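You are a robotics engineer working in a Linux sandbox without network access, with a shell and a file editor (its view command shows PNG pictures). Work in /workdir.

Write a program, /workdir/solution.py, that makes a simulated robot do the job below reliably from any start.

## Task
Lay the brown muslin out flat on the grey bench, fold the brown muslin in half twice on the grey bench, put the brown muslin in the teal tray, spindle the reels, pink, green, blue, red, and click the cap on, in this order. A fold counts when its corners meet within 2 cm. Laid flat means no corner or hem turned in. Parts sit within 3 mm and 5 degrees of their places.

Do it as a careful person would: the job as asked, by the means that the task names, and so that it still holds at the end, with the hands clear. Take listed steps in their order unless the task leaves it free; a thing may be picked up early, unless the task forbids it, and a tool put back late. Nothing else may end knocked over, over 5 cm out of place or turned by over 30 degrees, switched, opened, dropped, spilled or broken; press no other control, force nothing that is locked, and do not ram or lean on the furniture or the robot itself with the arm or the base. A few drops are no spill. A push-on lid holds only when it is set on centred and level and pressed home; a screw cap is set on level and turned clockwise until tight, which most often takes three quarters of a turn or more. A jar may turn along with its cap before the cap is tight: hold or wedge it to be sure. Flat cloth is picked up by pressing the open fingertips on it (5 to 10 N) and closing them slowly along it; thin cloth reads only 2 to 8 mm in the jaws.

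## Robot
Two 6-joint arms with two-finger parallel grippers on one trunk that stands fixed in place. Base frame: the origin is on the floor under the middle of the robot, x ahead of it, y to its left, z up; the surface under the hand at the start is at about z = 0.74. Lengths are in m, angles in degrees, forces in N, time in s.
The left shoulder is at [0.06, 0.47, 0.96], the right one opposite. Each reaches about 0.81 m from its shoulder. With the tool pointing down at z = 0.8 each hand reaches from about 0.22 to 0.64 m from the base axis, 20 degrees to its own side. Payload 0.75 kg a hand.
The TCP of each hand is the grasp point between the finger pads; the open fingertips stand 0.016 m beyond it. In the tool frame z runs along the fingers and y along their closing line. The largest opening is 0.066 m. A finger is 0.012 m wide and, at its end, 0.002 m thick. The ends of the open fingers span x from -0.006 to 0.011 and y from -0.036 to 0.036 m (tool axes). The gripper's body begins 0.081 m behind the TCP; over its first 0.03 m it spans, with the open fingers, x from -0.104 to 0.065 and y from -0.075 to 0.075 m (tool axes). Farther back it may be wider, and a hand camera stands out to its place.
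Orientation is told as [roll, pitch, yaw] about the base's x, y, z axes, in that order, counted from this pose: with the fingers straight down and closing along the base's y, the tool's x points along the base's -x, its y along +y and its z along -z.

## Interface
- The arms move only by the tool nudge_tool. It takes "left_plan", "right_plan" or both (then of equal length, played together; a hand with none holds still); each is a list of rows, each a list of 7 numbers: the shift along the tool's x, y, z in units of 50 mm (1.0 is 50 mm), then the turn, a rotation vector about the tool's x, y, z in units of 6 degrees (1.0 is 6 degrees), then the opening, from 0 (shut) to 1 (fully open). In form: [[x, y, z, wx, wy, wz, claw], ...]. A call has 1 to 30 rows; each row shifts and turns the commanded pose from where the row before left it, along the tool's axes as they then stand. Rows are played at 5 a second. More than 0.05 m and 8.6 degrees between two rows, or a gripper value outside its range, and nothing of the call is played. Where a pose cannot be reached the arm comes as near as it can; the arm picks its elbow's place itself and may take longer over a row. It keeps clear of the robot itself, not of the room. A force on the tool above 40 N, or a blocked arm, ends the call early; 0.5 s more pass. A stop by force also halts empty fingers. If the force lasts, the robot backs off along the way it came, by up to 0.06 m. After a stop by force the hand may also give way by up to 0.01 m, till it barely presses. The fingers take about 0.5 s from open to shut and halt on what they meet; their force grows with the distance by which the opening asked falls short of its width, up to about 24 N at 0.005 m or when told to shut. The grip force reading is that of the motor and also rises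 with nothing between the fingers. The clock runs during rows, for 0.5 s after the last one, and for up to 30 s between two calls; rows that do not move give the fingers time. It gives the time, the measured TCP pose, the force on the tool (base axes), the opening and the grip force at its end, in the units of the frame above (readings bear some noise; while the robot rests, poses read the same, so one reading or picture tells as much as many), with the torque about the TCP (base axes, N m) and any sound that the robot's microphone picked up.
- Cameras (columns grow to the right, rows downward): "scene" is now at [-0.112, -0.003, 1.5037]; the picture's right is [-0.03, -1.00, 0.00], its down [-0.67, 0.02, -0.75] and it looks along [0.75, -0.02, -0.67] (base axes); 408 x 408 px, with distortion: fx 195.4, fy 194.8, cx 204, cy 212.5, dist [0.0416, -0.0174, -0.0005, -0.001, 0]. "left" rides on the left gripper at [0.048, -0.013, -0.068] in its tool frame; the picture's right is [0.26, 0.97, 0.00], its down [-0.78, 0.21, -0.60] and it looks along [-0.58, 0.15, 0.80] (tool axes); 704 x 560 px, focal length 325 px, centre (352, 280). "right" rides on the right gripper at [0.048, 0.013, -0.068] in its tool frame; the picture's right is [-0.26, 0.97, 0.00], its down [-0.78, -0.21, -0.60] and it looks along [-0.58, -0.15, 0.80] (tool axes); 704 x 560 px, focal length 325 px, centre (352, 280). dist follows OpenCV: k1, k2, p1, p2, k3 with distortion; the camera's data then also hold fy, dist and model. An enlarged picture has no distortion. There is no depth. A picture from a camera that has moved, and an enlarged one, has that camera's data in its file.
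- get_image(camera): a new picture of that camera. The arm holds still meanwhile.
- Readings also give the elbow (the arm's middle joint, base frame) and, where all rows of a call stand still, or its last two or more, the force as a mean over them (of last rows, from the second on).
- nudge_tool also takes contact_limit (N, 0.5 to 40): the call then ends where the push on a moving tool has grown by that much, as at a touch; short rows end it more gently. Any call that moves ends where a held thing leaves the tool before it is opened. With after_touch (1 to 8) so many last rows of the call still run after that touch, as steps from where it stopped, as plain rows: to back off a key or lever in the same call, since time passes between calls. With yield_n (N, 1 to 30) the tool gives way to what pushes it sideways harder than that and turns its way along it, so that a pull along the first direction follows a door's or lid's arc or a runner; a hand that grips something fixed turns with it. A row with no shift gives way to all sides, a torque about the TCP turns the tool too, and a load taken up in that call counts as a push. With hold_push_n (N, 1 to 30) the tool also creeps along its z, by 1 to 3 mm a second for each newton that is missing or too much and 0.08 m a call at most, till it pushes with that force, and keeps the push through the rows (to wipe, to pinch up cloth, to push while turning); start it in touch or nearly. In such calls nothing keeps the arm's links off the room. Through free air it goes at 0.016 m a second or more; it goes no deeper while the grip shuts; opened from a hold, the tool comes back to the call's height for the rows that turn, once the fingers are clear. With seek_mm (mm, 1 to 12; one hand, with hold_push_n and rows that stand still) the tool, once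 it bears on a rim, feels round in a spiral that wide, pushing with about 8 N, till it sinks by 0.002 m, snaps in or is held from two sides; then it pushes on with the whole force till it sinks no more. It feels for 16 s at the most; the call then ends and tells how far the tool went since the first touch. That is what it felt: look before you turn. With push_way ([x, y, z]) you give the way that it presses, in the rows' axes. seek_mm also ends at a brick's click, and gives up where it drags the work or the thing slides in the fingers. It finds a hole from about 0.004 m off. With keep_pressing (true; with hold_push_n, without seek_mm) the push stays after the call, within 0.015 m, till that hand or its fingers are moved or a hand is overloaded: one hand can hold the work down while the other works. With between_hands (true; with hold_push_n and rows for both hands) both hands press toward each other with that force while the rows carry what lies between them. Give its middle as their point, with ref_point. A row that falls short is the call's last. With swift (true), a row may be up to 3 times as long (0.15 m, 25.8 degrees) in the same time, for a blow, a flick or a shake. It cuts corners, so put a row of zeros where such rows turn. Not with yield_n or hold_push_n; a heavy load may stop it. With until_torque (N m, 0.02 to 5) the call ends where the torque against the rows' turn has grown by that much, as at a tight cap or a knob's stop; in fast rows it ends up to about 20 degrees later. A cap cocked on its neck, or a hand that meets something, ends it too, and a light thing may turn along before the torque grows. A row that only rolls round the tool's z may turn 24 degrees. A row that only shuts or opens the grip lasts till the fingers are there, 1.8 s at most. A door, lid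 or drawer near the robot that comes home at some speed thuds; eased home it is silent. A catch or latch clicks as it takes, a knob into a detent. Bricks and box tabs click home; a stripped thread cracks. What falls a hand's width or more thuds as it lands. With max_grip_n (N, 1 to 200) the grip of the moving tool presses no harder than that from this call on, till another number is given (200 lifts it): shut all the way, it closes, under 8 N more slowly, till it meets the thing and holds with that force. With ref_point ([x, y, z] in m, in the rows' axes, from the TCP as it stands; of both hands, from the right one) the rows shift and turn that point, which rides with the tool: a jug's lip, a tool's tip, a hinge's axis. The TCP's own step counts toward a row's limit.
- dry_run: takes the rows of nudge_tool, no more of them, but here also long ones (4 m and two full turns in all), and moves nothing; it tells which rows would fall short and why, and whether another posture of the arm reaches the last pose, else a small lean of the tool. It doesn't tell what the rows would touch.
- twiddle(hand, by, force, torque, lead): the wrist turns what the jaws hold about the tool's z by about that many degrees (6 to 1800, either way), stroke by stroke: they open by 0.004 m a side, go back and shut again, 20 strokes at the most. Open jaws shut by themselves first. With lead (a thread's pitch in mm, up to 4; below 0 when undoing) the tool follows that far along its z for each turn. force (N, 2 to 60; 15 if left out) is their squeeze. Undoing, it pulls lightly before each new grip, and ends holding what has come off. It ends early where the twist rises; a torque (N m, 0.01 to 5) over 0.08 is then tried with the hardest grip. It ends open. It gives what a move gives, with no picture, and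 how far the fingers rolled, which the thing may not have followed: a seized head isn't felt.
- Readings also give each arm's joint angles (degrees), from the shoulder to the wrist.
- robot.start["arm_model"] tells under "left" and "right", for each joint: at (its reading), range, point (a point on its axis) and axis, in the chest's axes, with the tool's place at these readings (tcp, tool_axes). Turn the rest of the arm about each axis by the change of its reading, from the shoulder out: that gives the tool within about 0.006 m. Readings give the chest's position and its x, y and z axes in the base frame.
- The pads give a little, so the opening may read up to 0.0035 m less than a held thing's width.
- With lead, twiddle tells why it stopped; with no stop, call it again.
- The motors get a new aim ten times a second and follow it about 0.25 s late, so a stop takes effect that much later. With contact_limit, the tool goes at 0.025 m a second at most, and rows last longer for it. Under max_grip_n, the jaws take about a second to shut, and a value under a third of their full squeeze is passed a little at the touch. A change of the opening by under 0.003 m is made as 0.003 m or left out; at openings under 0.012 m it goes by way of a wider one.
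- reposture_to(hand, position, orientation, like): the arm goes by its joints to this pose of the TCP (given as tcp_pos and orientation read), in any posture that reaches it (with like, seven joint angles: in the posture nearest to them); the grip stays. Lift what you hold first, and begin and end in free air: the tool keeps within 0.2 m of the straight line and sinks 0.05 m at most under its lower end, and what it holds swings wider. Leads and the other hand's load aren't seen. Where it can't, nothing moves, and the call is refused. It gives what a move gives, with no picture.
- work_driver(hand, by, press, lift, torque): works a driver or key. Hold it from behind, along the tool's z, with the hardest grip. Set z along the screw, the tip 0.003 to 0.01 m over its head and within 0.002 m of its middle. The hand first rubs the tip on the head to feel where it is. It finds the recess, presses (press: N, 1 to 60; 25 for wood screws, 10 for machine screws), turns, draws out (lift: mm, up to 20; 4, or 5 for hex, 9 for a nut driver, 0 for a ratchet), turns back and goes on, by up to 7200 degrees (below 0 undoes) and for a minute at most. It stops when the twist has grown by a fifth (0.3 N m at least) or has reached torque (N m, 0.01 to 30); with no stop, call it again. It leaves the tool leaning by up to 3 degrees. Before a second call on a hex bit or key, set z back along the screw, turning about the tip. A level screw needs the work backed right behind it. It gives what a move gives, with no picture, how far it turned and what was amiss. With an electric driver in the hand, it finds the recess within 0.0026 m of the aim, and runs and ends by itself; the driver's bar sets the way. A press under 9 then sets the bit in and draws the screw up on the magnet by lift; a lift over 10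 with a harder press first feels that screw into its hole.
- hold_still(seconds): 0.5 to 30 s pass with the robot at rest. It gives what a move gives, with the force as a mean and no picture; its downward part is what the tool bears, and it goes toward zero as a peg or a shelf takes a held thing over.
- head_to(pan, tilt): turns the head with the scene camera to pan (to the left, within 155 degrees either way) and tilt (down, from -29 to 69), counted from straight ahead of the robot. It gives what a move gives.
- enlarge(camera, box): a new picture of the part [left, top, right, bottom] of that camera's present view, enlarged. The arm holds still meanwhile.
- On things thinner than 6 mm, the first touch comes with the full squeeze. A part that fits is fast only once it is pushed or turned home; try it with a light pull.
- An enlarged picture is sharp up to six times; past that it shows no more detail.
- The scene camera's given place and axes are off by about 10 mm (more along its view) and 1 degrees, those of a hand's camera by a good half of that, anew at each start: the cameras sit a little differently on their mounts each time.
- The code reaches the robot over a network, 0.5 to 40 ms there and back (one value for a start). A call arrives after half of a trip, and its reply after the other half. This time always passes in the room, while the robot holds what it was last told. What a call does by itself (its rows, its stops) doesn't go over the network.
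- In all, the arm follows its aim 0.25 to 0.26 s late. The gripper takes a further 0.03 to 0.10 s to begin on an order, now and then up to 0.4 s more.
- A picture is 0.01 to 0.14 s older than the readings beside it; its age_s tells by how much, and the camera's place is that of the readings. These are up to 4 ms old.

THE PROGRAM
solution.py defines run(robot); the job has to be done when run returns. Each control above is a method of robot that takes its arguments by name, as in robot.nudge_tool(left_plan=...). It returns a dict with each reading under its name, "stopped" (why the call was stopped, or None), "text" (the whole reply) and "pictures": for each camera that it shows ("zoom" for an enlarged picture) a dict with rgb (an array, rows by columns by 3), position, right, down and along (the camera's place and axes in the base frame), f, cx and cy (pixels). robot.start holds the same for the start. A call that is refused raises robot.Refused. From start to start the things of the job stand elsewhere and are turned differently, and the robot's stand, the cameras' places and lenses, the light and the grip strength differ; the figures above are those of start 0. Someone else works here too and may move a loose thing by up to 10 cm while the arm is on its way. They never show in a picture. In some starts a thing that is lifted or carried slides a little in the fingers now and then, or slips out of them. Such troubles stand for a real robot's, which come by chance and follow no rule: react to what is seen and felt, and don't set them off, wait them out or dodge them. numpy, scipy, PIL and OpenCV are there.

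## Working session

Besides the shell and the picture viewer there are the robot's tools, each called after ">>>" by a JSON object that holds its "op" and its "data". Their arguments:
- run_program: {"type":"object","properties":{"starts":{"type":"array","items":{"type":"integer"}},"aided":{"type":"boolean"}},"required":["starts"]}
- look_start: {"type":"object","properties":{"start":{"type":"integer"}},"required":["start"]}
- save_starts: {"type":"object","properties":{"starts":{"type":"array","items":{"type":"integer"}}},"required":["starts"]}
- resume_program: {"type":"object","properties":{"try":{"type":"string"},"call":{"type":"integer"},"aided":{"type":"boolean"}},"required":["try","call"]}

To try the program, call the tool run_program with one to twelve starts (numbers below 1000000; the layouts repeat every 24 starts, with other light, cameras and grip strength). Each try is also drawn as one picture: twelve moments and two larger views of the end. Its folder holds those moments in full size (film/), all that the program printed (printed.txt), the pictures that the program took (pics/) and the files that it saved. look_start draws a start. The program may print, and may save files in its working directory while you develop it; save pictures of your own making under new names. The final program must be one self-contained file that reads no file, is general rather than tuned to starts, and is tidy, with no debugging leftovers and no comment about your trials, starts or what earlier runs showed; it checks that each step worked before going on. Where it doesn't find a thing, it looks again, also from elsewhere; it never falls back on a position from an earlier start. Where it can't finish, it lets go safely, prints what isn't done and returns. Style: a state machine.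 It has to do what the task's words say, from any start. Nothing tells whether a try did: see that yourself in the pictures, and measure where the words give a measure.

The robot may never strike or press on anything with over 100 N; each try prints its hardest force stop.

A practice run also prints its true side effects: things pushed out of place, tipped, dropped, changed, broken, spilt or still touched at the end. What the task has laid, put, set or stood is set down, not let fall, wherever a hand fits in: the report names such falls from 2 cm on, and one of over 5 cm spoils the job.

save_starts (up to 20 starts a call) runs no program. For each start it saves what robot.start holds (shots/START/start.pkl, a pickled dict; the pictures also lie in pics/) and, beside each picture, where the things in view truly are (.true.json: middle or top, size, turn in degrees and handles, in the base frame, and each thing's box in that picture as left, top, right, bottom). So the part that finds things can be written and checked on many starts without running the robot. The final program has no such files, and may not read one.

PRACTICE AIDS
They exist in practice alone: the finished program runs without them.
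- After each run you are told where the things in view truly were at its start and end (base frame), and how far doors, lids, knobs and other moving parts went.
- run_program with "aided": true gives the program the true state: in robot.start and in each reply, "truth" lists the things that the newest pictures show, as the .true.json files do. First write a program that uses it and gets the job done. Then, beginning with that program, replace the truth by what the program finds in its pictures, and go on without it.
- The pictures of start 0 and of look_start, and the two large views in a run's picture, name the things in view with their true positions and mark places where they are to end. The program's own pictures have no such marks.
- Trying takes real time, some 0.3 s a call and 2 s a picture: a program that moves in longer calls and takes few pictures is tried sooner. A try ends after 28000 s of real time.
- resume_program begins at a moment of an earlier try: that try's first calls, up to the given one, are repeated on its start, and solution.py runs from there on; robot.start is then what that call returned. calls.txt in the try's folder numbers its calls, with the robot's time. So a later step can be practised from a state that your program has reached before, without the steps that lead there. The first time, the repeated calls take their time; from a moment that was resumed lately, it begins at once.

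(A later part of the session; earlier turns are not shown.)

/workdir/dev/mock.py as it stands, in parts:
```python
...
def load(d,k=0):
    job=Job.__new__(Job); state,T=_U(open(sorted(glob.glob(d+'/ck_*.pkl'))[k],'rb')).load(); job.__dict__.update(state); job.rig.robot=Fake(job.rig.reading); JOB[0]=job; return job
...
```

```bash
cd /workdir; cat src/h_spindle.py
```

```text
# ---------------------------------------------------------------- the spindle

PAD = np.array([0.003, 0.0, 0.009])     # middle of the part of the fingers that grips, tool frame
ABOVE_ROD = BOARD_Z + SPINDLE_HEIGHT + 0.026
CLICK_FORCE = 26.0
CAP_TURN = -90.0                        # the jaws so close along the way that the arm creeps, and the cap cannot swing that way
SETTING_LEANS = (-33.0, 40.0)           # how far the hand can lean back and forward when it sets a part down
Pick = namedtuple("Pick", "place axes opening")


def resting_lean(name, upright_lean):
    """For a part that stands upright in a hand of that lean: how it can be set down nearest to upright.

    Gives the quarter turns that it then is from upright, the hand's lean, and the rest that the part tips by itself."""
    options = []
    for quarters in (0, 1, -1, 2):
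        wanted = wrap(upright_lean + 90 * quarters)
        lean = np.clip(wanted, *SETTING_LEANS)
        options.append((abs(wanted - lean) > 28, abs(quarters) % (4 if name == "cap" else 2), abs(wanted - lean), lean))
    _, quarters, rest, lean = min(options)
    return quarters, lean, rest


def upright_lean(axis_in_hand):
    return heading([-axis_in_hand[2], -axis_in_hand[0]])


class Spindle:
    """Threading the reels on the spindle and clicking its cap on, with the right hand."""

    def __init__(self, rig, board, front, foot, places):
        self.rig, self.arm, self.board, self.front = rig, rig.arms["right"], board, front
        self.tip = at_height(foot, BOARD_Z + SPINDLE_HEIGHT)
        self.places = places        # where the loose parts were last seen
        self.threaded = []
        self.in_hand = None         # name and lie in the tool frame

    # -- the room for the hand

    def seat(self, reels):
        """The height of the top of the foot with so many reels on it."""
        return self.tip[2] - SPINDLE_HEIGHT + SPINDLE_FOOT_HEIGHT + reels * REEL_HEIGHT

    def posts(self, but=None):
        posts = [(*self.tip[:2], ROD_RADIUS, self.tip[2]), (*self.tip[:2], SPINDLE_FOOT_RADIUS, self.seat(0))]
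        posts += [(*self.tip[:2], PARTS[name].radius, self.seat(k + 1)) for k, name in enumerate(self.threaded)]
        return posts + [(*place[:2], PARTS[name].radius + 0.002, place[2] + PARTS[name].height / 2 + 0.004)
                        for name, place in self.places.items() if name != but]

    def floor(self, points):
        """The height of the board or the bench under the points."""
        local = (np.asarray(points)[..., :2] - self.board[:2]) @ np.array([toward(self.board[2]), perp(toward(self.board[2]))]).T
        return np.where(np.all(np.abs(local) < BOARD_SIZE / 2 + 0.002, -1), BOARD_Z, BENCH_Z)

    def lift_needed(self, pose, opening):
        """How far the hand has to rise from that pose to be clear of the board and the bench."""
        fingers, body = (pose[0] + points @ pose[1].T for points in hand_points("right", opening))
        return max(0.0, np.max(self.floor(fingers) + 0.002 - fingers[:, 2]), np.max(self.floor(body) + 0.008 - body[:, 2]))

    def go(self, pose, **options):
        """Travel above the rod's height; the wrist unwinds first where the short way round would pass its stop."""
        here, now = self.rig.pose("right")
        wound = [wrap(yaw_of(axes) - self.arm.heading_to(place)) for place, axes in ((here, now), pose)]
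        if abs(wound[0] - wound[1]) > 130:
            middle = (here + pose[0]) / 2
            travel(self.rig, {"right": reachable_pose(self.rig, "right", at_height(middle, max(middle[2], ABOVE_ROD)),
                                                      pointing(self.arm.heading_to(middle)))}, ABOVE_ROD, **options)
        travel(self.rig, {"right": pose}, ABOVE_ROD, **options)

    # -- looking

    def look_at(self, point, slant, far, turns):
        """A picture of the point from that far, at that slant to the fingers."""
        ahead = self.arm.heading_to(point)
        local = self.arm.mount[0] * (1, 0, 1) + far * np.array([-np.sin(np.radians(slant)), 0.0, np.cos(np.radians(slant))])
        for lean, turned in itertools.product((0, 12, 24, 36, -12), turns):
            axes = pointing(ahead + turned, lean, ahead)
            pose = point - axes @ local, axes
            if self.arm.spare(*pose) > 1 and clearance("right", pose, FULL_OPENING, self.posts()) > 0.012:
                self.go(pose, opening={"right": FULL_OPENING}, step=0.045)
                return self.look()
        raise Trouble("the hand cannot look there")

    def look(self):
        view = self.rig.look("right")
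        save(f'r{self.rig.ncall:03d}', view)  #D
        return view

    def guess(self, view, name, near):
        """The patches in that view that may be the loose part."""
        hidden = np.zeros(view.rgb.shape[:2], np.uint8)
        if name == "cap" and view.depth(self.tip) > 0.02:
            rod = Part("brown", 0.0, 0.0, ((self.seat(len(self.threaded)) - self.tip[2], 0.006), (0.003, 0.006)), ())
            hidden = filled(hidden, view.project(silhouette(view, rod, Lie(self.tip, UP))[0]))
        return [find for find in guess_part(view, PARTS[name], near, hidden) if find[1][0] > self.front - 0.015]

    def note_others(self, view, name):
        for other in self.places.keys() - {name, "cap"}:
            for _, spot in self.guess(view, other, self.places[other])[:1]:
                if norm(spot - self.places[other]) > 0.03:
                    self.places[other] = spot

    def locate(self, name):
        """How the loose part lies. It is sought where it was, and then all round the board."""
        last = self.places.get(name, at_height(self.board, BOARD_Z + 0.01))
        lookouts = [np.array([self.front + x, self.board[1] + y, last[2]]) for x in (0.06, 0.2, 0.34) for y in (-0.18, 0.0, 0.18)]
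        tried = []
        for lookout in [last] * (name in self.places) + sorted(lookouts, key=lambda lookout: norm(lookout - last)):
            with contextlib.suppress(Trouble):
                view = self.look_at(lookout, 12, 0.21, (0, 45, -45, 90, -90))
                for _, spot in self.guess(view, name, last)[:3]:
                    if all(norm(spot - other) > 0.025 for other in tried):
                        tried.append(spot)
                        lie = self.measure(name, spot, view if norm(spot - lookout) < 0.03 else None)
                        if lie:
                            self.places[name] = lie.centre
                            return lie
        raise Trouble(f"the {name} part is not in sight")

    def measure(self, name, spot, first):
        """The lie of the part that seems to be at that spot, by two pictures; None if it is not that part."""
        first = first or self.look_at(spot, 12, 0.21, (0, 45, -45, 90, -90))
        self.note_others(first, name)
        best, enough = None, 0.55
        for _, spot in self.guess(first, name, spot)[:1]:
            for turns in ((50, 90, 20), (-50, -90, -20)):
                views = [first, self.look_at(spot, 40, 0.26, turns)]
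                finds = [self.guess(view, name, spot)[:1] for view in views]
                centre, miss = triangulate(views, [find[0][0] for find in finds]) if all(finds) else (None, 1.0)
                if miss < 0.008 and BENCH_Z < centre[2] < BENCH_Z + 0.06 and norm((centre - self.tip)[:2]) > 0.012:
                    lie, agreement = find_lie(views, PARTS[name], centre)
                    if agreement > enough:
                        best, enough = (lie, views), agreement
                if enough > 0.82:
                    break
        return best and (self.orient_cap(*best) if name == "cap" else best[0])

    def orient_cap(self, lie, views):
        """The cap's axis is to point from its hole to its top."""
        cap = PARTS["cap"]
        if abs(lie.axis[2]) < 0.7:
            along = wrap(heading(lie.axis) - self.arm.heading_to(lie.centre), 180)
            other = (along - 180 * np.sign(along),) * (abs(along) > 50)
            views = views + [self.look_at(lie.centre, 45, 0.25, (along, *other, 0.6 * along, 0))]
        view = max(views, key=lambda view: abs(facing(view, lie, 1e-6)))
        sense = np.sign(facing(view, lie, 1e-6)) * (-1 if shows_hole(view, cap, lie) else 1)
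        return fit_part(views, cap, Lie(lie.centre, sense * lie.axis), LOOSE, reaches=(0.002,))[0]

    def look_at_tip(self, turned=0.0, back=0.0):
        return [self.look_at(self.tip, slant, far + back, (turned,)) for slant, far in ((42, 0.16), (14, 0.125))]

    def see_tip(self, turned=0.0):
        """Measure where the rod ends, from farther off if it is not where it was; gives the pictures."""
        for _ in range(2):
            views = self.look_at_tip(turned)
            guess = guess_tip(views, self.tip, 0.04)
            if guess is not None:
                lie, agreement = fit_part(views, ROD_END, Lie(guess, UP), UPRIGHT, reaches=(0.002,))
                log('   tip', f3(lie.centre, 4), f3(agreement, 2))  #D
                if agreement > 0.5:
                    self.tip = lie.centre
                    return views
            guess = guess_tip(self.look_at_tip(turned, 0.06), self.tip, 0.13)
            self.tip = self.tip if guess is None else guess
        raise Trouble("the end of the spindle is not in sight")

    def see_in_hand(self):
        """Measure how the part sits in the jaws, where it may have slid or swung."""
        (name, held), (place, axes), view = self.in_hand, self.rig.pose("right"), self.look()
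        fits = []
        for slid, swung in itertools.product((0.0, 0.005, -0.005), (0.0, 0.3, -0.3)):
            guess = Lie(place + axes @ (held.centre + slid * UP), axes @ turn([0.0, swung, 0.0]) @ held.axis)
            fits.append(fit_part([view], PARTS[name], guess, GRIPPED, axes, (0.3 * PARTS[name].radius, 0.0025)))
            if fits[-1][1] > 0.88:
                break
        lie, agreement = max(fits, key=lambda fit: fit[1])
        log('   in hand', f3(axes.T @ (lie.centre - place) * 1000, 1), f3(axes.T @ lie.axis), f3(agreement, 2), len(fits), 'was', f3(held.centre * 1000, 1))  #D
        if agreement < 0.6:
            raise Trouble(f"the {name} part does not sit well in the jaws")
        self.in_hand = name, Lie(axes.T @ (lie.centre - place), axes.T @ lie.axis)

    def top_reel(self, views, count):
        """The middle of the uppermost of so many reels on the spindle, or None if it does not lie there."""
        part = PARTS[list(REEL_RADIUS)[count - 1]]
        place = Lie(at_height(self.tip, self.seat(count) - REEL_HEIGHT / 2), UP)
        ring = circles_of(place, [(REEL_HEIGHT / 2, 0.016)], 16)[0]
        if not all(sample(part_mask(view, part), view.project(ring)[:, None]).mean() > 0.6 for view in views):
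            return None
        lie, agreement = fit_part(views, part, place, LOOSE)
        log('   threaded', count, f3((lie.centre - place.centre) * 1000, 1), f3(angle_between(lie.axis, UP), 1), f3(agreement, 2))  #D
        return lie.centre if norm(lie.centre - place.centre) < 0.006 else None

    def cap_gap(self):
        """How far the cap stands above its seat on the rod, or None if it is not on the rod."""
        views, cap, count = self.look_at_tip(), PARTS["cap"], len(self.threaded)
        fits = [fit_part(views, cap, Lie(self.tip + rise * UP, UP), LOOSE, reaches=(0.004, 0.002))[0] for rise in (0.0, 0.007)]
        match, centre = max(((overlap(views, cap, lie), lie.centre) for lie in fits), key=lambda fit: fit[0])
        log('   cap', f3((centre - self.tip) * 1000, 1), f3(match, 2))  #D
        if match < 0.75 or norm((centre - self.tip)[:2]) > 0.009:
            return None
        self.tip = at_height(centre, self.tip[2])
        reel = self.top_reel(views, count)
        return centre[2] - self.tip[2] - (0.0 if reel is None else reel[2] + REEL_HEIGHT / 2 - self.seat(count))

    # -- picking up and setting down

    @staticmethod
    def pick_at(name, lie, axes):
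        """The hand round the part, its pads a little below the top of a standing reel, else at the middle."""
        part, standing = PARTS[name], abs(lie.axis[2]) > 0.7
        up = lie.axis * np.sign(lie.axis[2]) if standing else UP
        axes = turn_onto(UP, up) @ axes
        place = lie.centre + up * (0.0045 if standing and name != "cap" else 0.0005) - axes @ PAD
        return Pick(place, axes, min(2 * part.radius + 0.012, FULL_OPENING))

    def plan_pick(self, name, lie):
        """The best grip on the part, and whether it can go on the spindle as it then sits in the jaws."""
        ahead, standing = self.arm.heading_to(lie.centre), abs(lie.axis[2]) > 0.7
        turns = [(turned, 0) for turned in range(-120, 121, 15)] if standing else [
            (wrap(heading(lie.axis) + way + askew - ahead), askew) for way in (0, 180) for askew in (0, 18, -18)]
        options = []
        for (turned, askew), lean, roll in itertools.product(turns, (-30, -20, -10, 0, 10, 20, 30, 38), (0, 10, -10, 20, -20)):
            pick = self.pick_at(name, lie, pointing(ahead + turned, lean) @ turn([np.radians(roll), 0.0, 0.0]))
            upright = upright_lean(pick.axes.T @ lie.axis * (1 if name == "cap" or lie.axis[2] > 0 else -1))
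            quarters, _, rest = resting_lean(name, upright)
            ready = -2 < upright < 5 and roll == 0 if name == "cap" else -2 < upright < 32
            strain = abs(turned) / 90 + abs(askew) / 6 + abs(roll) / (2 if standing else 5) + abs(lean) / 15
            options.append((strain + (not ready) * (8 + 8 * quarters + rest / 8), ready, pick))
        best = None
        for cost, ready, pick in sorted(options, key=lambda option: option[0]):
            if best and cost > best[0]:
                break
            rise = self.lift_needed(pick[:2], pick.opening)
            poses = [(pick.place + rise * UP + back, pick.axes) for back in (0.0, -0.03 * pick.axes[:, 2], 0.05 * UP)]
            if rise < 0.005 and all(self.arm.spare(*pose) > 1 for pose in poses):
                room = min(clearance("right", pose, pick.opening, self.posts(name)) for pose in poses)
                cost += 600 * rise + 400 * max(0.012 - room, 0.0)
                if room > 0.002 and (best is None or cost < best[0]):
                    best = cost, pick._replace(place=poses[0][0]), ready
        if best is None:
            raise Trouble(f"the {name} part is out of reach")
        return best[1:]

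    def holds(self, name):
        return abs(self.rig.opening("right") - 2 * PARTS[name].radius + 0.001) < 0.004

    def lower(self, place, axes):
        """Come down to a pose where something may touch. The hand homes in just above it, so that it does not press."""
        return (self.rig.move({"right": (place + 0.005 * UP, axes)}, within=0.002, step=0.01)
                or self.rig.move({"right": (place, axes)}, step=0.005))

    def pick_up(self, name):
        """Find the part and lift it; tells whether it can go on the spindle as it sits in the jaws."""
        rig, lie = self.rig, self.locate(name)
        pick, ready = self.plan_pick(name, lie)
        log('  pick', name, 'yaw', round(yaw_of(pick.axes)), 'lean', round(lean_of(pick.axes)), ready)  #D
        above = -(PARTS[name].radius * (abs(lie.axis[2]) < 0.7) + 0.026) * pick.axes[:, 2]
        self.go((pick.place + above, pick.axes), opening={"right": pick.opening})
        seen, agreement = fit_part([self.look()], PARTS[name], lie, np.r_[0.002, 0.002, 0.001, np.radians([1.5] * 3)],
                                   reaches=(0.005, 0.002))
        log('   hover', f3((seen.centre - lie.centre) * 1000, 1), f3(agreement, 2))  #D
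        if agreement < 0.6:
            raise Trouble(f"the {name} part is no longer where it was seen")
        place = pick.place + seen.centre - lie.centre
        stopped = rig.move({"right": (place + 0.75 * above, pick.axes)}, within=0.0015) or self.lower(place, pick.axes)
        if stopped or norm(rig.pose("right")[0] - place) > 0.006:
            raise Trouble(f"the fingers did not get round the {name} part")
        rig.set_jaws({"right": 0.0}, rows=3)
        log('   gripped', st(rig, 'right'))  #D
        if not self.holds(name):
            raise Trouble(f"the fingers missed the {name} part")
        place, axes = rig.pose("right")
        sense = 1 if name == "cap" or seen.axis[2] > 0 else -1
        self.in_hand = name, Lie(axes.T @ (seen.centre - place) * (1, 0, 1), unit(axes.T @ seen.axis * (sense, 0, sense)))
        self.carry([(place + 0.045 * UP, axes)], step=0.015)
        return ready

    def check_hold(self, stopped):
        name = self.in_hand[0]
        if not self.holds(name):
            raise Trouble(f"the {name} part slipped out of the fingers")
        if stopped:
            raise Trouble(f"the hand was stopped with the {name} part")

    def carry(self, route, **options):
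        self.check_hold(self.rig.follow({"right": route}, **options))

    def let_go(self, rise):
        """Open the jaws and draw the hand up."""
        rig, (name, _) = self.rig, self.in_hand
        self.in_hand = None
        rig.set_jaws({"right": min(2 * PARTS[name].radius + 0.016, FULL_OPENING)}, rows=2)
        place, axes = rig.pose("right")
        rig.move({"right": (place + rise * UP, axes)}, step=0.02)

    def set_down(self):
        """Set the part down on a free place, turned as far toward upright as the hand can."""
        rig, (name, held) = self.rig, self.in_hand
        part, lean = PARTS[name], resting_lean(name, upright_lean(held.axis))[1]
        others = [self.tip] + [place for other, place in self.places.items() if other != name]
        spots = [np.array([self.front + x, self.board[1] + y]) for x, y in ((0.12, 0.15), (0.12, 0.19), (0.12, 0.0), (0.18, -0.16))]
        spot = max(spots, key=lambda spot: min(0.14, *(norm(spot - other[:2]) for other in others)))
        options = []
        for turned in (-90, 90):
            axes = pointing(self.arm.heading_to(spot) + turned, lean)
            lowest = circles_of(Lie(np.zeros(3), axes @ held.axis), part.rims, 24)[0][:, 2].min()
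            place = at_height(spot, self.floor(spot) - lowest) - axes @ held.centre
            place = place + UP * self.lift_needed((place, axes), 2 * part.radius + 0.016)
            room = clearance("right", (place, axes), 2 * part.radius + 0.016, self.posts(name))
            options.append((min(room, 0.01) - abs(wrap(yaw_of(axes) - yaw_of(rig.pose("right")[1]))) / 1e5, place, axes))
        _, place, axes = max(options, key=lambda option: option[0])
        self.go((place + 0.03 * UP, axes))
        self.check_hold(self.lower(place, axes))
        log('   set down', name, 'lean', round(lean), st(rig, 'right'))  #D
        self.places[name] = at_height(spot, self.floor(spot) + part.height / 2)
        self.let_go(0.05)

    def put_away(self):
        """After trouble: draw the part off the rod if it is on it, and set it down."""
        try:
            if self.in_hand and self.holds(self.in_hand[0]):
                if self.off_axis() < 0.02:
                    self.back_off()
                self.set_down()
        finally:
            self.in_hand = None

    # -- putting parts on the spindle

    def pose_on_axis(self, bottom):
        """The hand's pose with the part upright over the spindle and its lower end at that height."""
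        name, held = self.in_hand
        axes = pointing(self.arm.heading_to(self.tip) + CAP_TURN * (name == "cap"))
        axes = turn_onto(axes @ held.axis, UP) @ axes
        return at_height(self.tip, bottom + PARTS[name].height / 2) - axes @ held.centre, axes

    def bottom(self):
        """The middle of the lower end of the part in the hand."""
        (name, held), (place, axes) = self.in_hand, self.rig.pose("right")
        return place + axes @ (held.centre - held.axis * PARTS[name].height / 2)

    def off_axis(self):
        return norm((self.bottom() - self.tip)[:2])

    def is_on_rod(self):
        return self.bottom()[2] < self.tip[2] - 0.004 and self.off_axis() < PARTS[self.in_hand[0]].radius / 2

    def approach(self):
        """Carry the part up beside the rod's end, and then over it."""
        (here, now), (place, axes) = self.rig.pose("right"), self.pose_on_axis(self.tip[2] + 0.016)
        away = (here - place)[:2]
        beside = at_height(place[:2] + min(norm(away), 0.1) * unit(away), place[2])
        self.carry([reachable_pose(self.rig, "right", beside + now @ FINGERTIP, pointing(yaw))
                    for yaw in (yaw_of(now), self.arm.heading_to(self.tip))] + [(place, axes)])

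    def centre_over_tip(self, heights):
        """Bring the part to these heights over the rod's end, a little short of it, since the arm creeps outward as it presses."""
        self.see_in_hand()
        name, (place, axes) = self.in_hand[0], self.pose_on_axis(self.tip[2])
        if self.arm.spare(place, axes) < -2 or lean_of(axes) > (15 if name == "cap" else 40):
            raise Trouble(f"the {name} part has swung round in the jaws")
        short = at_height(0.0005 * toward(self.arm.heading_to(self.tip)), 0.0)
        for height in heights:
            for _ in range(8 if height > 0.003 else 2):
                self.carry([(place - short + height * UP, axes)], step=0.008)
                if norm((self.bottom() + short - self.tip)[:2]) < 0.0008:
                    break
            log('   over', f3((self.bottom() - self.tip) * 1000, 1), f3(self.rig.force('right'), 1), f3(self.arm.spare(place, axes), 0))  #D

    def feel_in(self, force):
        """Press down, feeling round for the rod's end, and on with that force until the part sinks no more."""
        rig = self.rig
        rig.set_jaws({"right": 0.0}, rows=4, seek_mm=4, **pushing_down(rig, "right", force))
        rig.aim["right"], rig.lead["right"] = read_pose(rig.reading, "right"), np.zeros(6)
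        log('   felt', f3((self.bottom() - self.tip) * 1000, 1), st(rig, 'right'), [l for l in rig.reading['text'].splitlines() if not l.startswith(('left', 'right', 'chest', 'head', 'time'))])  #D
        self.check_hold(None)

    def back_off(self):
        place, axes = self.rig.pose("right")
        self.carry([(place + UP * max(self.tip[2] + 0.016 - self.bottom()[2], 0.0), axes)], step=0.012)

    def thread(self):
        """Lower the reel in the hand down the rod until it rests on those before it."""
        self.approach()
        for _ in range(3):
            self.centre_over_tip([0.005])
            self.carry([self.pose_on_axis(self.tip[2] - 0.008)], step=0.004)
            log('   entered', f3((self.bottom() - self.tip) * 1000, 1), st(self.rig, 'right'))  #D
            if not self.is_on_rod() or self.rig.force("right")[2] > 7:
                self.feel_in(6)
            if self.is_on_rod():
                break
            self.back_off()
        else:
            raise Trouble("the reel does not go on the rod")
        seat = self.seat(len(self.threaded))
        if self.bottom()[2] > seat + 0.006:
            self.check_hold(self.lower(*self.pose_on_axis(seat + 0.001)))
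        log('   seated', f3((self.bottom() - at_height(self.tip, seat)) * 1000, 1), st(self.rig, 'right'))  #D
        self.let_go(self.tip[2] + 0.015 - self.rig.tip("right")[2])

    def cap_sits(self):
        """Whether the cap in the hand was heard to click, or else is seen to stand upright round the rod's end."""
        heard = self.rig.reading["text"].partition("heard:")[2].partition("\n")[0]
        if "snap" in heard or "click" in heard:
            return True
        self.see_in_hand()
        upright = angle_between(self.rig.pose("right")[1] @ self.in_hand[1].axis, UP) < 15
        log('   cap bottom', f3((self.bottom() - self.tip) * 1000, 1), upright)  #D
        return upright and self.bottom()[2] < self.tip[2] - 0.003 and self.off_axis() < 0.0055

    def click_on(self):
        """Press the cap in the hand on the rod's end. It is let go only once it sits there."""
        self.approach()
        for _ in range(3):
            self.centre_over_tip([0.005, 0.0015, -0.002])
            self.feel_in(CLICK_FORCE)
            if self.cap_sits():
                self.let_go(0.04)
                return
            self.back_off()
        raise Trouble("the cap does not go on the rod")

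    def press_cap(self, gap):
        """Press the cap home with the shut fingertips."""
        rig = self.rig
        place, axes = reachable_pose(rig, "right", self.tip + UP * (gap + CAP_HEIGHT / 2 + 0.003), pointing(self.arm.heading_to(self.tip)))
        self.go((place + 0.02 * UP, axes), opening={"right": 0.0})
        self.lower(place, axes)
        rig.set_jaws({"right": 0.0}, rows=12, **pushing_down(rig, "right", CLICK_FORCE))
        log('   pressed', st(rig, 'right'))  #D
        rig.aim["right"], rig.lead["right"] = read_pose(rig.reading, "right"), np.zeros(6)
        rig.move({"right": (place + 0.03 * UP, axes)}, step=0.015)
```

```bash
cd /workdir; for s in 13 20 22; do echo "== $s"; grep -n -E "pick cap|over|felt|cap bottom|TROUBLE put|in hand|  cap |gripped|STOP" runs/155_start$s/log.txt | head -42 | cut -c1-330; done
```

```text
== 13
6:  pick cap yaw 27 lean 2 True
7:   hover [-0.2, -0.3, 1.1] 0.98
8:   gripped [61 t99.0] right tip[0.4844, -0.2558, 0.7516] lean2 F[0.3, -0.7, 3.9] w0.0215
9:   in hand [4.0, -0.0, 8.7] [0.056, 0.011, -0.998] 0.94 1 was [1.7, -0.0, 8.2]
10:   over [0.1, -0.0, 5.5] [7.5, 3.3, -0.6] 9.0
11:   over [-1.5, -0.2, 0.6] [-5.7, -2.7, -1.1] 9.0
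12:   over [-0.3, 0.4, -0.8] [-5.8, -2.1, -0.7] 9.0
13:   felt [1.2, 3.8, -66.2] [70 t127.2] right tip[0.5615, -0.2436, 0.799] lean4 F[10.0, 4.3, 9.0] w0.0078 ['the right tool went since the first touch: [-0.0021, 0.002, -0.0596]', 'heard: snap']
14:TROUBLE put_cap_on the cap part slipped out of the fingers
19:   cap [0.4, -0.5, 0.0] 0.0
25:TROUBLE put_cap_on the end of the spindle is not in sight
27:   cap [0.0, 0.4, 0.0] 0.0
33:TROUBLE put_cap_on the end of the spindle is not in sight
35:   cap [-0.7, 1.2, -0.0] 0.0
41:TROUBLE put_cap_on the end of the spindle is not in sight
43:   cap [0.7, 0.2, -2.7] 0.0
49:TROUBLE put_cap_on the end of the spindle is not in sight
51:   cap [0.2, -0.3, 2.8] 0.0
57:TROUBLE put_cap_on the end of the spindle is not in sight
64:   STOP 194 stopped in row 3 (left hand): the held thing left the tool; the commanded pose is now the measured one
70:  tray gripped [214 t289.7] left tip[0.5291, 0.4089, 0.759] lean0 F[1.1, 1.1, 4.1] w0.0047
119:   STOP 302 stopped in row 5 (right hand): the held thing left the tool; the commanded pose is now the measured one
135:== checkpoint 343 overhang 488.8
153:== checkpoint 377 gripped 536.7
191:== checkpoint 461 gripped 644.7
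231:== checkpoint 553 gripped 757.7
246:== checkpoint 584 overhang 812.5
250:   STOP 593 stopped in row 4 (right hand): the force on the tool passed its limit at 40 N (the readings are from after the stop); the commanded pose is now the me
252:   STOP 594 stopped in row 5 (right hand): the force on the tool passed its limit at 40 N (the readings are from after the stop); the commanded pose is now the me
260:   STOP 606 stopped in row 7 (left hand): the force on the tool passed its limit at 40 N (the readings are from after the stop); the commanded pose is now the mea
261:   STOP 607 stopped in row 4 (left hand): the held thing left the tool; the commanded pose is now the measured one
272:   STOP 631 stopped in row 1 (left hand): the held thing left the tool; the commanded pose is now the measured one
== 20
6:  pick cap yaw 34 lean 38 False
7:   hover [-0.3, -0.2, 0.1] 1.0
8:   gripped [68 t104.1] right tip[0.6081, -0.2763, 0.7447] lean38 F[-1.8, -0.7, 2.1] w0.0206
9:   STOP 71 stopped in row 1 (right hand): the held thing left the tool; the commanded pose is now the measured one
10:TROUBLE put_cap_on the cap part slipped out of the fingers
12:   cap [0.6, -0.6, 1.4] 0.2
17:  pick cap yaw 40 lean 38 False
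18:   hover [-1.4, -0.4, 0.0] 1.0
19:   gripped [107 t158.9] right tip[0.3629, -0.0348, 0.7452] lean38 F[-2.1, -2.3, 2.0] w0.021
20:   STOP 110 stopped in row 1 (right hand): the held thing left the tool; the commanded pose is now the measured one
21:TROUBLE put_cap_on the cap part slipped out of the fingers
23:   cap [1.2, 5.0, -7.6] 0.24
28:  pick cap yaw -56 lean 30 False
29:   hover [0.2, -0.8, 0.1] 0.98
30:   gripped [138 t208.7] right tip[0.3533, -0.0184, 0.7472] lean30 F[-2.0, -1.7, 1.3] w0.0206
36:  pick cap yaw 56 lean 1 True
37:   hover [0.1, -0.1, -0.4] 1.0
38:   gripped [164 t245.8] right tip[0.3508, -0.0344, 0.7425] lean1 F[1.0, -0.4, 1.8] w0.0206
39:   in hand [2.6, -0.2, 7.7] [-0.012, 0.009, -1.0] 0.98 1 was [2.3, 0.0, 8.4]
40:   over [-0.6, -0.9, 2.3] [5.5, 2.3, -0.8] 9.0
41:   over [-0.7, -0.4, 0.8] [-2.0, -1.5, 0.1] 9.0
42:   over [-0.7, -0.3, -4.0] [3.3, 2.1, 0.9] 9.0
43:   STOP 173 stopped in row 4 (right hand): it sank and bears again, or is held from two sides; the commanded pose is now the measured one
44:   felt [0.3, 0.3, -19.3] [173 t260.8] right tip[0.5129, -0.1994, 0.8437] lean1 F[-1.7, -0.1, 0.8] w0.0178 ['the right tool went since the first touch: [0.0005, 0.0001, -0.012]', 'heard: snap', 'stopped in row 4 (right hand): it sank and bears again, or is held from two sides; the commanded pose is now the measured one']
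56:  tray gripped [202 t309.9] left tip[0.4337, 0.4459, 0.7556] lean0 F[1.0, 0.8, 4.9] w0.0046
92:== checkpoint 286 overhang 449.8
110:== checkpoint 322 gripped 498.8
129:== checkpoint 372 gripped2 565.2
200:   STOP 526 stopped in row 6 (right hand): the held thing left the tool; the commanded pose is now the measured one
203:== checkpoint 532 overhang 840.3
219:== checkpoint 565 overhang 895.2
== 22
6:  pick cap yaw 21 lean 30 False
7:   hover [-0.1, 0.3, -0.4] 0.99
8:   gripped [67 t104.3] right tip[0.6109, -0.2564, 0.7451] lean30 F[-2.5, -1.5, 1.7] w0.0206
14:  pick cap yaw 130 lean 31 False
15:   hover [-0.4, 0.6, -0.2] 0.97
16:   gripped [93 t149.6] right tip[0.3643, -0.0433, 0.7443] lean31 F[-2.1, -2.0, 6.0] w0.0206
22:  pick cap yaw -35 lean 30 False
23:   hover [-0.0, -0.0, -0.4] 0.98
24:   gripped [123 t200.2] right tip[0.3461, -0.027, 0.7458] lean30 F[-2.7, -1.0, -0.5] w0.0209
30:  pick cap yaw 57 lean 1 True
31:   hover [-0.2, -0.0, -0.7] 0.98
32:   gripped [147 t236.8] right tip[0.3512, -0.0305, 0.7415] lean1 F[-1.5, -3.3, 3.9] w0.0209
33:   in hand [2.8, -0.1, 6.9] [-0.003, 0.008, -1.0] 1.0 1 was [2.8, 0.0, 7.5]
34:   over [-0.9, -0.7, 4.1] [-1.8, -0.8, -2.3] 9.0
35:   over [0.1, -0.2, 3.1] [-3.6, -2.6, -0.3] 9.0
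36:   over [1.8, 0.6, -1.0] [2.2, 1.1, 7.7] 9.0
37:   felt [-2.3, 2.7, -73.6] [158 t260.4] right tip[0.5085, -0.1945, 0.789] lean0 F[2.3, 0.8, 10.6] w0.0078 ['the right tool went since the first touch: [-0.0037, 0.0024, -0.0726]', 'heard: snap']
38:TROUBLE put_cap_on the cap part slipped out of the fingers
44:  tray gripped [166 t270.8] left tip[0.3923, 0.4681, 0.7551] lean0 F[1.0, -1.1, 7.9] w0.0046
103:== checkpoint 309 overhang 523.0
155:== checkpoint 402 overhang 674.1
189:== checkpoint 468 overhang 785.3
```

```bash
cd /workdir; export OMP_NUM_THREADS=1; ONLY=RFS N=9 CELL=0.0024 python dev/seq.py 155_start15 155_start22 155_start16 155_start18
```

```text
(no output)
```

View /workdir/view/a.png

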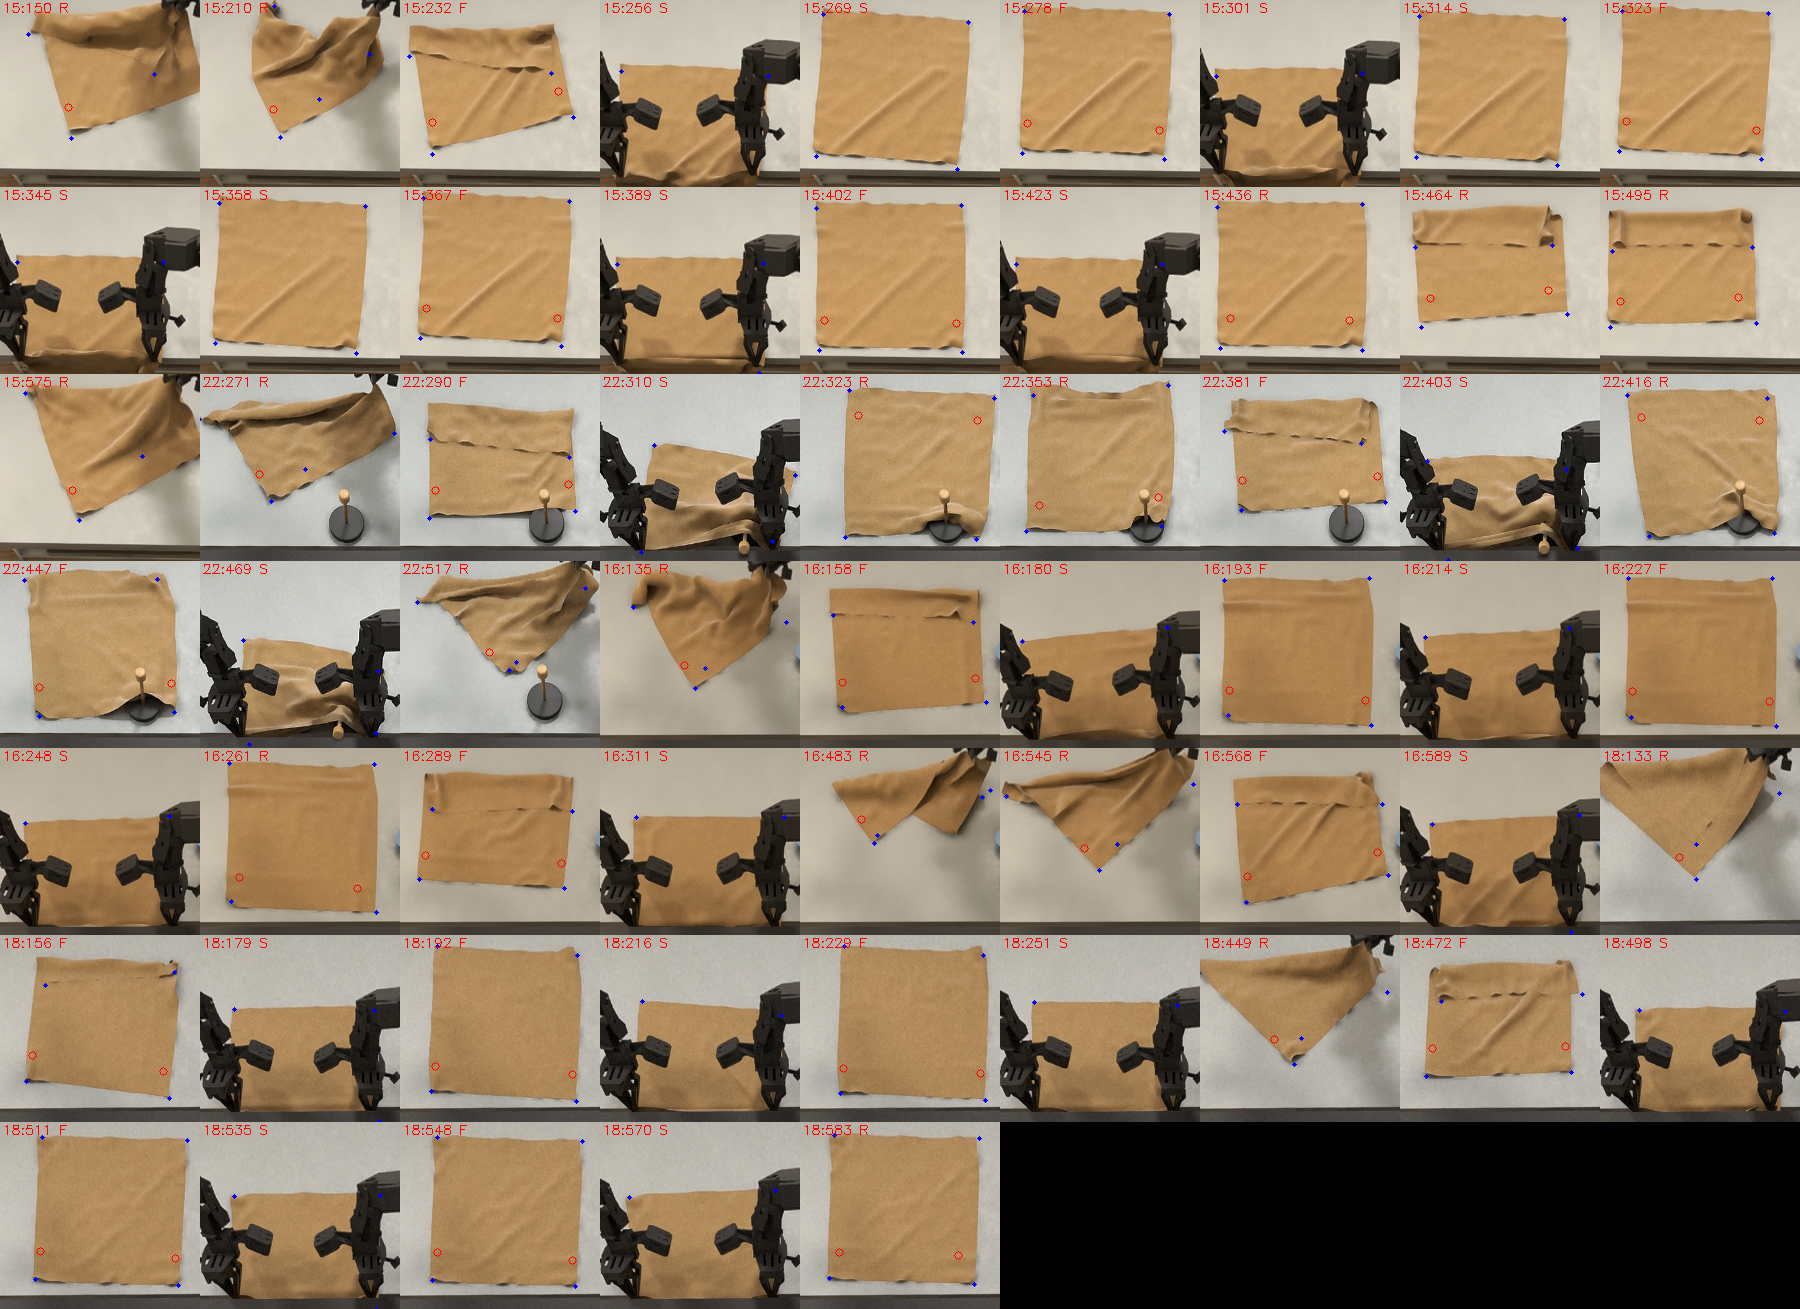

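```bash
cd /workdir; for s in 6 7 10 13 15 16 18 19 20 23; do echo "== $s"; awk '/^  drawn/{d=1} /^s[0-9]+ share/{if(d==1){print; d=2; next}} /^     true/{if(d==2){sub(/.*open/,"      open"); print; d=0}}' runs/155_start$s/log.txt | paste - - | cut -c1-230; done
```

```text
== 6
s236 share 0.99 (0.308,-0.038 a93 c0.7 b2.0) (0.661,-0.037 a89 c2.4 b3.3) (0.668,0.308 a87 c0.8 b2.8) (0.327,0.312 a100 c2.1 b4.6)	      open 0.97 top 0.751
s273 share 1.0 (0.302,-0.042 a93 c0.7 b2.8) (0.658,-0.040 a86 c2.1 b4.7) (0.663,0.308 a85 c0.7 b4.5) (0.320,0.308 a99 c2.4 b4.5)	      open 0.98 top 0.752
s311 share 1.0 (0.307,-0.048 a91 c1.0 b3.4) (0.662,-0.035 a87 c2.3 b3.9) (0.660,0.310 a83 c0.7 b4.1) (0.315,0.302 a100 c2.1 b3.9)	      open 0.98 top 0.751
== 7
s222 share 0.99 (0.299,-0.042 a97 c1.2 b5.0) (0.656,-0.059 a82 c1.7 b5.5) (0.660,0.289 a99 c3.3 b0.0) (0.318,0.302 a92 c0.9 b0.0)	      open 0.98 top 0.75
s258 share 1.0 (0.306,-0.057 a95 c1.3 b5.7) (0.666,-0.060 a81 c1.5 b5.6) (0.655,0.291 a99 c3.0 b1.8) (0.314,0.289 a93 c0.8 b0.0)	      open 0.98 top 0.75
s293 share 0.99 (0.304,-0.052 a94 c2.0 b4.0) (0.660,-0.061 a83 c1.6 b5.4) (0.659,0.287 a95 c3.2 b2.0) (0.317,0.294 a91 c1.1 b0.0)	      open 0.98 top 0.751
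== 10
s208 share 1.0 (0.299,-0.055 a91 c0.7 b2.5) (0.653,-0.066 a90 c3.1 b6.7) (0.663,0.284 a93 c1.2 b0.0) (0.320,0.296 a95 c1.0 b0.0)	      open 0.99 top 0.751
== 13
s357 share 1.01 (0.298,-0.065 a95 c1.2 b0.0) (0.653,-0.068 a85 c0.9 b2.5) (0.657,0.281 a88 c1.1 b0.0) (0.305,0.285 a90 c0.0 b2.5)	      open 0.98 top 0.753
s598 share 0.43 (0.279,-0.052 a83 c0.8 b0.0) (0.519,0.098 a88 c1.0 b0.0) (0.345,0.305 a102 c3.4 b0.0) (0.279,0.312 a76 c2.7 b0.0)	      open 0.46 top 0.769
== 15
s269 share 0.98 (0.304,-0.038 a94 c1.9 b0.0) (0.645,-0.067 a92 c1.1 b0.0) (0.672,0.280 a92 c1.2 b0.0) (0.334,0.305 a101 c1.1 b3.8)	      open 0.97 top 0.749
s278 share 0.97 (0.328,-0.053 a96 c1.7 b0.0) (0.664,-0.068 a96 c1.3 b0.0) (0.678,0.280 a91 c1.4 b0.0) (0.341,0.289 a99 c1.2 b4.4)	      open 0.96 top 0.75
s314 share 0.97 (0.316,-0.039 a100 c2.8 b0.0) (0.652,-0.058 a93 c1.0 b0.0) (0.667,0.290 a90 c1.2 b0.0) (0.333,0.304 a99 c1.0 b3.2)	      open 0.97 top 0.749
s323 share 0.97 (0.329,-0.047 a98 c2.8 b0.0) (0.664,-0.065 a94 c0.8 b0.0) (0.679,0.283 a92 c1.5 b0.0) (0.346,0.296 a98 c0.9 b3.6)	      open 0.96 top 0.75
s358 share 0.98 (0.314,-0.036 a99 c2.9 b0.0) (0.651,-0.060 a91 c0.9 b2.3) (0.670,0.289 a91 c1.3 b0.0) (0.333,0.307 a98 c1.3 b3.9)	      open 0.97 top 0.75
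s367 share 0.97 (0.331,-0.048 a101 c3.0 b0.0) (0.664,-0.069 a93 c1.7 b0.0) (0.682,0.281 a88 c1.4 b0.0) (0.346,0.294 a99 c1.2 b3.4)	      open 0.96 top 0.75
s402 share 0.98 (0.315,-0.050 a98 c2.2 b0.0) (0.653,-0.049 a93 c1.5 b0.0) (0.657,0.299 a89 c1.4 b1.5) (0.317,0.297 a97 c1.0 b4.0)	      open 0.97 top 0.749
s436 share 0.97 (0.320,-0.051 a100 c3.1 b0.0) (0.657,-0.053 a92 c1.3 b1.7) (0.660,0.296 a88 c1.0 b1.9) (0.322,0.295 a97 c1.0 b4.4)	      open 0.97 top 0.75
== 16
s193 share 0.98 (0.250,-0.018 a90 c0.7 b2.6) (0.605,-0.012 a88 c2.1 b5.3) (0.597,0.333 a91 c1.0 b2.2) (0.273,0.333 a111 c2.8 b4.0)	      open 0.97 top 0.758
s227 share 0.99 (0.249,-0.029 a92 c1.2 b2.0) (0.604,-0.020 a88 c1.5 b4.4) (0.601,0.323 a91 c0.8 b2.6) (0.271,0.325 a111 c3.1 b4.1)	      open 0.98 top 0.759
s261 share 0.99 (0.251,-0.030 a90 c0.7 b2.7) (0.606,-0.023 a88 c1.4 b4.7) (0.607,0.320 a91 c0.8 b2.4) (0.277,0.325 a108 c2.9 b5.0)	      open 0.98 top 0.758
s324 share 1.0 (0.252,-0.037 a92 c0.8 b2.8) (0.608,-0.045 a86 c1.6 b5.2) (0.606,0.305 a95 c1.8 b2.6) (0.264,0.311 a94 c0.6 b0.0)	      open 0.98 top 0.75
== 18
s192 share 0.99 (0.250,-0.030 a93 c0.7 b2.7) (0.616,-0.026 a89 c2.7 b4.3) (0.615,0.304 a94 c1.7 b0.0) (0.271,0.312 a98 c0.9 b0.0)	      open 0.98 top 0.755
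s229 share 1.0 (0.254,-0.052 a95 c1.0 b0.0) (0.619,-0.044 a89 c2.7 b4.3) (0.616,0.286 a94 c0.8 b0.0) (0.267,0.290 a97 c0.9 b0.0)	      open 0.98 top 0.754
s264 share 0.99 (0.260,-0.034 a100 c0.7 b2.9) (0.618,-0.027 a85 c3.4 b6.0) (0.609,0.310 a93 c1.2 b0.0) (0.266,0.306 a97 c1.0 b3.2)	      open 0.97 top 0.752
s511 share 0.99 (0.254,-0.041 a91 c0.8 b5.7) (0.601,-0.053 a97 c1.2 b0.0) (0.605,0.298 a93 c1.2 b0.0) (0.270,0.306 a99 c1.6 b5.2)	      open 0.97 top 0.752
s548 share 0.98 (0.253,-0.033 a92 c1.1 b4.2) (0.598,-0.041 a99 c1.4 b0.0) (0.602,0.309 a94 c1.7 b0.0) (0.268,0.314 a101 c1.7 b4.7)	      open 0.97 top 0.751
s583 share 0.99 (0.257,-0.030 a90 c0.7 b5.2) (0.603,-0.032 a102 c1.5 b0.0) (0.607,0.317 a93 c1.9 b0.0) (0.272,0.320 a98 c1.2 b4.3)	      open 0.97 top 0.751
== 19
s301 share 1.0 (0.257,-0.041 a92 c0.6 b0.0) (0.612,-0.037 a85 c1.5 b0.0) (0.612,0.310 a89 c1.4 b2.0) (0.262,0.307 a89 c1.1 b3.9)	      open 0.98 top 0.755
== 20
s300 share 0.99 (0.253,-0.048 a93 c1.3 b4.2) (0.601,-0.060 a96 c0.9 b0.0) (0.615,0.287 a85 c2.0 b6.7) (0.264,0.298 a93 c0.8 b3.3)	      open 0.97 top 0.756
s546 share 1.0 (0.252,-0.042 a91 c0.8 b3.2) (0.603,-0.040 a102 c2.2 b0.0) (0.612,0.306 a94 c1.8 b0.0) (0.269,0.306 a96 c2.7 b9.0)	      open 0.97 top 0.751
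== 23
s220 share 0.99 (0.252,-0.023 a94 c0.9 b0.0) (0.602,-0.021 a93 c1.3 b0.0) (0.609,0.328 a84 c0.9 b0.0) (0.265,0.320 a98 c0.7 b0.0)	      open 0.98 top 0.749
s403 share 0.13 (0.225,0.800 a35 c0.2 b1.6) (0.566,0.805 a115 c5.3 b3.7) (0.588,0.851 a60 c3.2 b7.3) (0.225,0.800 a35 c0.2 b1.6)	      open 0.18 top 0.09
```

```bash
cd /workdir; sed -n '/^class Sheet/,/^class /p' src/c_vision.py | head -170; python - <<'E'
import pickle
D,T=pickle.load(open('/workdir/runs/155_start15/s269.pkl','rb'))
print(T['brown muslin'])
E
```

```text
class Sheet:
    """The outline of the muslin on the bench, as one picture shows it."""

    STEP = 0.002

    def __init__(self, view, chart, near, least, floor=0.0):
        self.view, self.chart = view, chart
        hsv = chart.draw(view, hsv_of(view.rgb, view.grey), BENCH_Z + floor + 0.002)
        parts = blobs(closed(opened(colour_mask(hsv, "brown"), 1), 2), least / chart.cell ** 2)
        parts = [part for part in parts if np.median(hsv[..., 1][part[0] > 0]) < 0.64]
        if not parts:
            raise Trouble("the muslin is not in sight")
        mask = min(parts, key=lambda part: norm(chart.to_bench(part[2]) - near[:2]) / np.sqrt(part[1]))[0]
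        self.mask = filled(mask, outline(mask))
        self.share = self.mask.sum() * (chart.cell / CLOTH_SIDE) ** 2
        self.middle = chart.to_bench(np.argwhere(self.mask).mean(0)[::-1])
        self.depth = cv2.distanceTransform(np.pad(self.mask, 1), cv2.DIST_L2, 5) * chart.cell
        edge = chart.to_bench(outline(self.mask)[::-1])
        edge = sum(np.roll(edge, k, 0) for k in (-1, 0, 1)) / 3
        run = np.r_[0, np.cumsum(np.linalg.norm(np.diff(edge, axis=0), axis=1))]
        self.edge = np.stack([np.interp(np.arange(0, run[-1], self.STEP), run, edge[:, k]) for k in (0, 1)], -1)

    def inside(self, points):
        """How far inside the outline the points lie; 0 outside."""
        return sample(self.depth, self.chart.to_cells(points).reshape(len(points), -1, 2) + 1).reshape(points.shape[:-1])

    def arc(self, first, last):
        """The outline between two of its points, anticlockwise."""
        return self.edge[np.arange(first, first + (last - first) % len(self.edge) + 1) % len(self.edge)]

    def beside(self, index, run):
        """The point of the outline that far anticlockwise from one of its points."""
        return self.edge[(index + round(run / self.STEP)) % len(self.edge)]

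    def tip_at(self, index, span=0.05):
        """The shape of the outline round one of its points; blunt is how far it falls short of a sharp corner."""
        count = round(span / self.STEP)
        sides = self.arc(index + count // 5, index + count), self.arc(index - count, index - count // 5)[::-1]
        lines = [fit_line(side) for side in sides]
        corner = meeting_point(*lines)
        crooked = max(np.abs((side - point) @ perp(way)).max() for side, (point, way) in zip(sides, lines))
        inward = unit(perp(lines[0][1] - lines[1][1]))
        return Tip(index, self.edge[index], inward, (heading(lines[1][1]) - heading(lines[0][1])) % 360, crooked,
                   np.linalg.norm(self.edge - corner, axis=1).min() * (self.inside(corner[None])[0] == 0), corner)

    def tip_toward(self, degrees, span=0.05):
        return self.tip_at(int(np.argmax(self.edge @ toward(degrees))), span)

    def tips(self, span=0.04):
        """The places where the outline juts out."""
        count = round(span / self.STEP)
        ahead, behind = (unit(np.roll(self.edge, k, 0) - self.edge) for k in (-count, count))
        angles = np.degrees(np.arctan2(np.sum(perp(ahead) * behind, 1), np.sum(ahead * behind, 1))) % 360
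        sharpest = np.min([np.roll(angles, k) for k in range(-count // 2, count // 2 + 1)], 0)
        return [self.tip_at(i, 1.25 * span) for i in np.nonzero((angles < 145) & (angles <= sharpest))[0]]

    def corners(self, span=0.05):
        """The near right, far right, far left and near left corner of a roughly rectangular outline."""
        yaw = wrap(cv2.minAreaRect(np.float32(self.edge))[2], 90)
        return [self.tip_toward(yaw + way, span) for way in (-135, -45, 45, 135)]

    def edge_shift(self, point, inward, least, most):
        """How far an edge lies from that point, judged by its parts from least to most to both sides of it."""
        aside, depth = np.abs((self.edge - point) @ perp(inward)), (self.edge - point) @ inward
        near = (aside >= least) & (aside < most) & (np.abs(depth) < 0.025)
        if near.sum() * self.STEP < most - least:
            raise Trouble("the muslin's edge is not where it was seen")
        return np.percentile(depth[near], 70) * inward

    def pinch_spot(self, target, yaw, opening, margin=0.005):
        """The spot nearest to the target where both open fingertips stand on the cloth, or None."""
        spots = target + np.stack(np.meshgrid(*[np.arange(-0.08, 0.08, 0.002)] * 2), -1).reshape(-1, 2)
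        pads = [a * FINGERTIP_HALF_WIDTH * toward(yaw) + b * (opening / 2 + 0.001) * perp(toward(yaw))
                for a in (1, -1) for b in (1, 0, -1)]
        spots = spots[np.min([self.inside(spots + pad) for pad in pads], 0) >= margin]
        return spots[np.argmin(np.linalg.norm(spots - target, axis=1))] if len(spots) else None

    def straddle_spot(self, tip, yaw, opening, bite):
        """The spot where the open fingertips stand on the bench with a tip between them, or None.

        bite is how far a square corner would stick out beyond the fingers."""
        inward = toward(yaw) * np.sign(toward(yaw) @ tip.inward)
        along, across = np.arange(-0.012, 0.05, 0.001), np.arange(-0.042, 0.042, 0.001)
        cloth = self.inside(tip.point + along[:, None, None] * inward + across[:, None] * perp(inward)) > self.chart.cell / 2
        row = int(np.searchsorted(np.cumsum(cloth.sum(1)) * 1e-6, bite ** 2))
        if not 12 < row < 46:
            return None
        taken, band = across[cloth[row]], across[cloth[row - 6:row + 7].any(0)]
        spare = (opening - np.ptp(band)) / 2 - 0.003
        if spare < 0:
            return None
        middle = (band[0] + band[-1]) / 2
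        return tip.point + along[row] * inward + np.clip(taken.mean(), middle - spare / 2, middle + spare / 2) * perp(inward)


def corner_doubt(tip):
    """Near 0 for a tip that looks like a square corner lying flat."""
    return min(abs(tip.angle - 90) / 25, 2.0) + min(tip.crooked / 0.004, 1.5) + min(tip.blunt / 0.008, 1.5)
{'name': 'brown muslin', 'centre': [0.481, 0.118, 0.741], 'corners': [[0.293, -0.039, 0.741], [0.645, -0.065, 0.741], [0.663, 0.283, 0.747], [0.322, 0.301, 0.741]], 'top_z': 0.749, 'own_corners': [[0.645, -0.065, 0.741], [0.663, 0.283, 0.747], [0.322, 0.301, 0.741], [0.293, -0.039, 0.741]], 'lies_open': 0.97}
```

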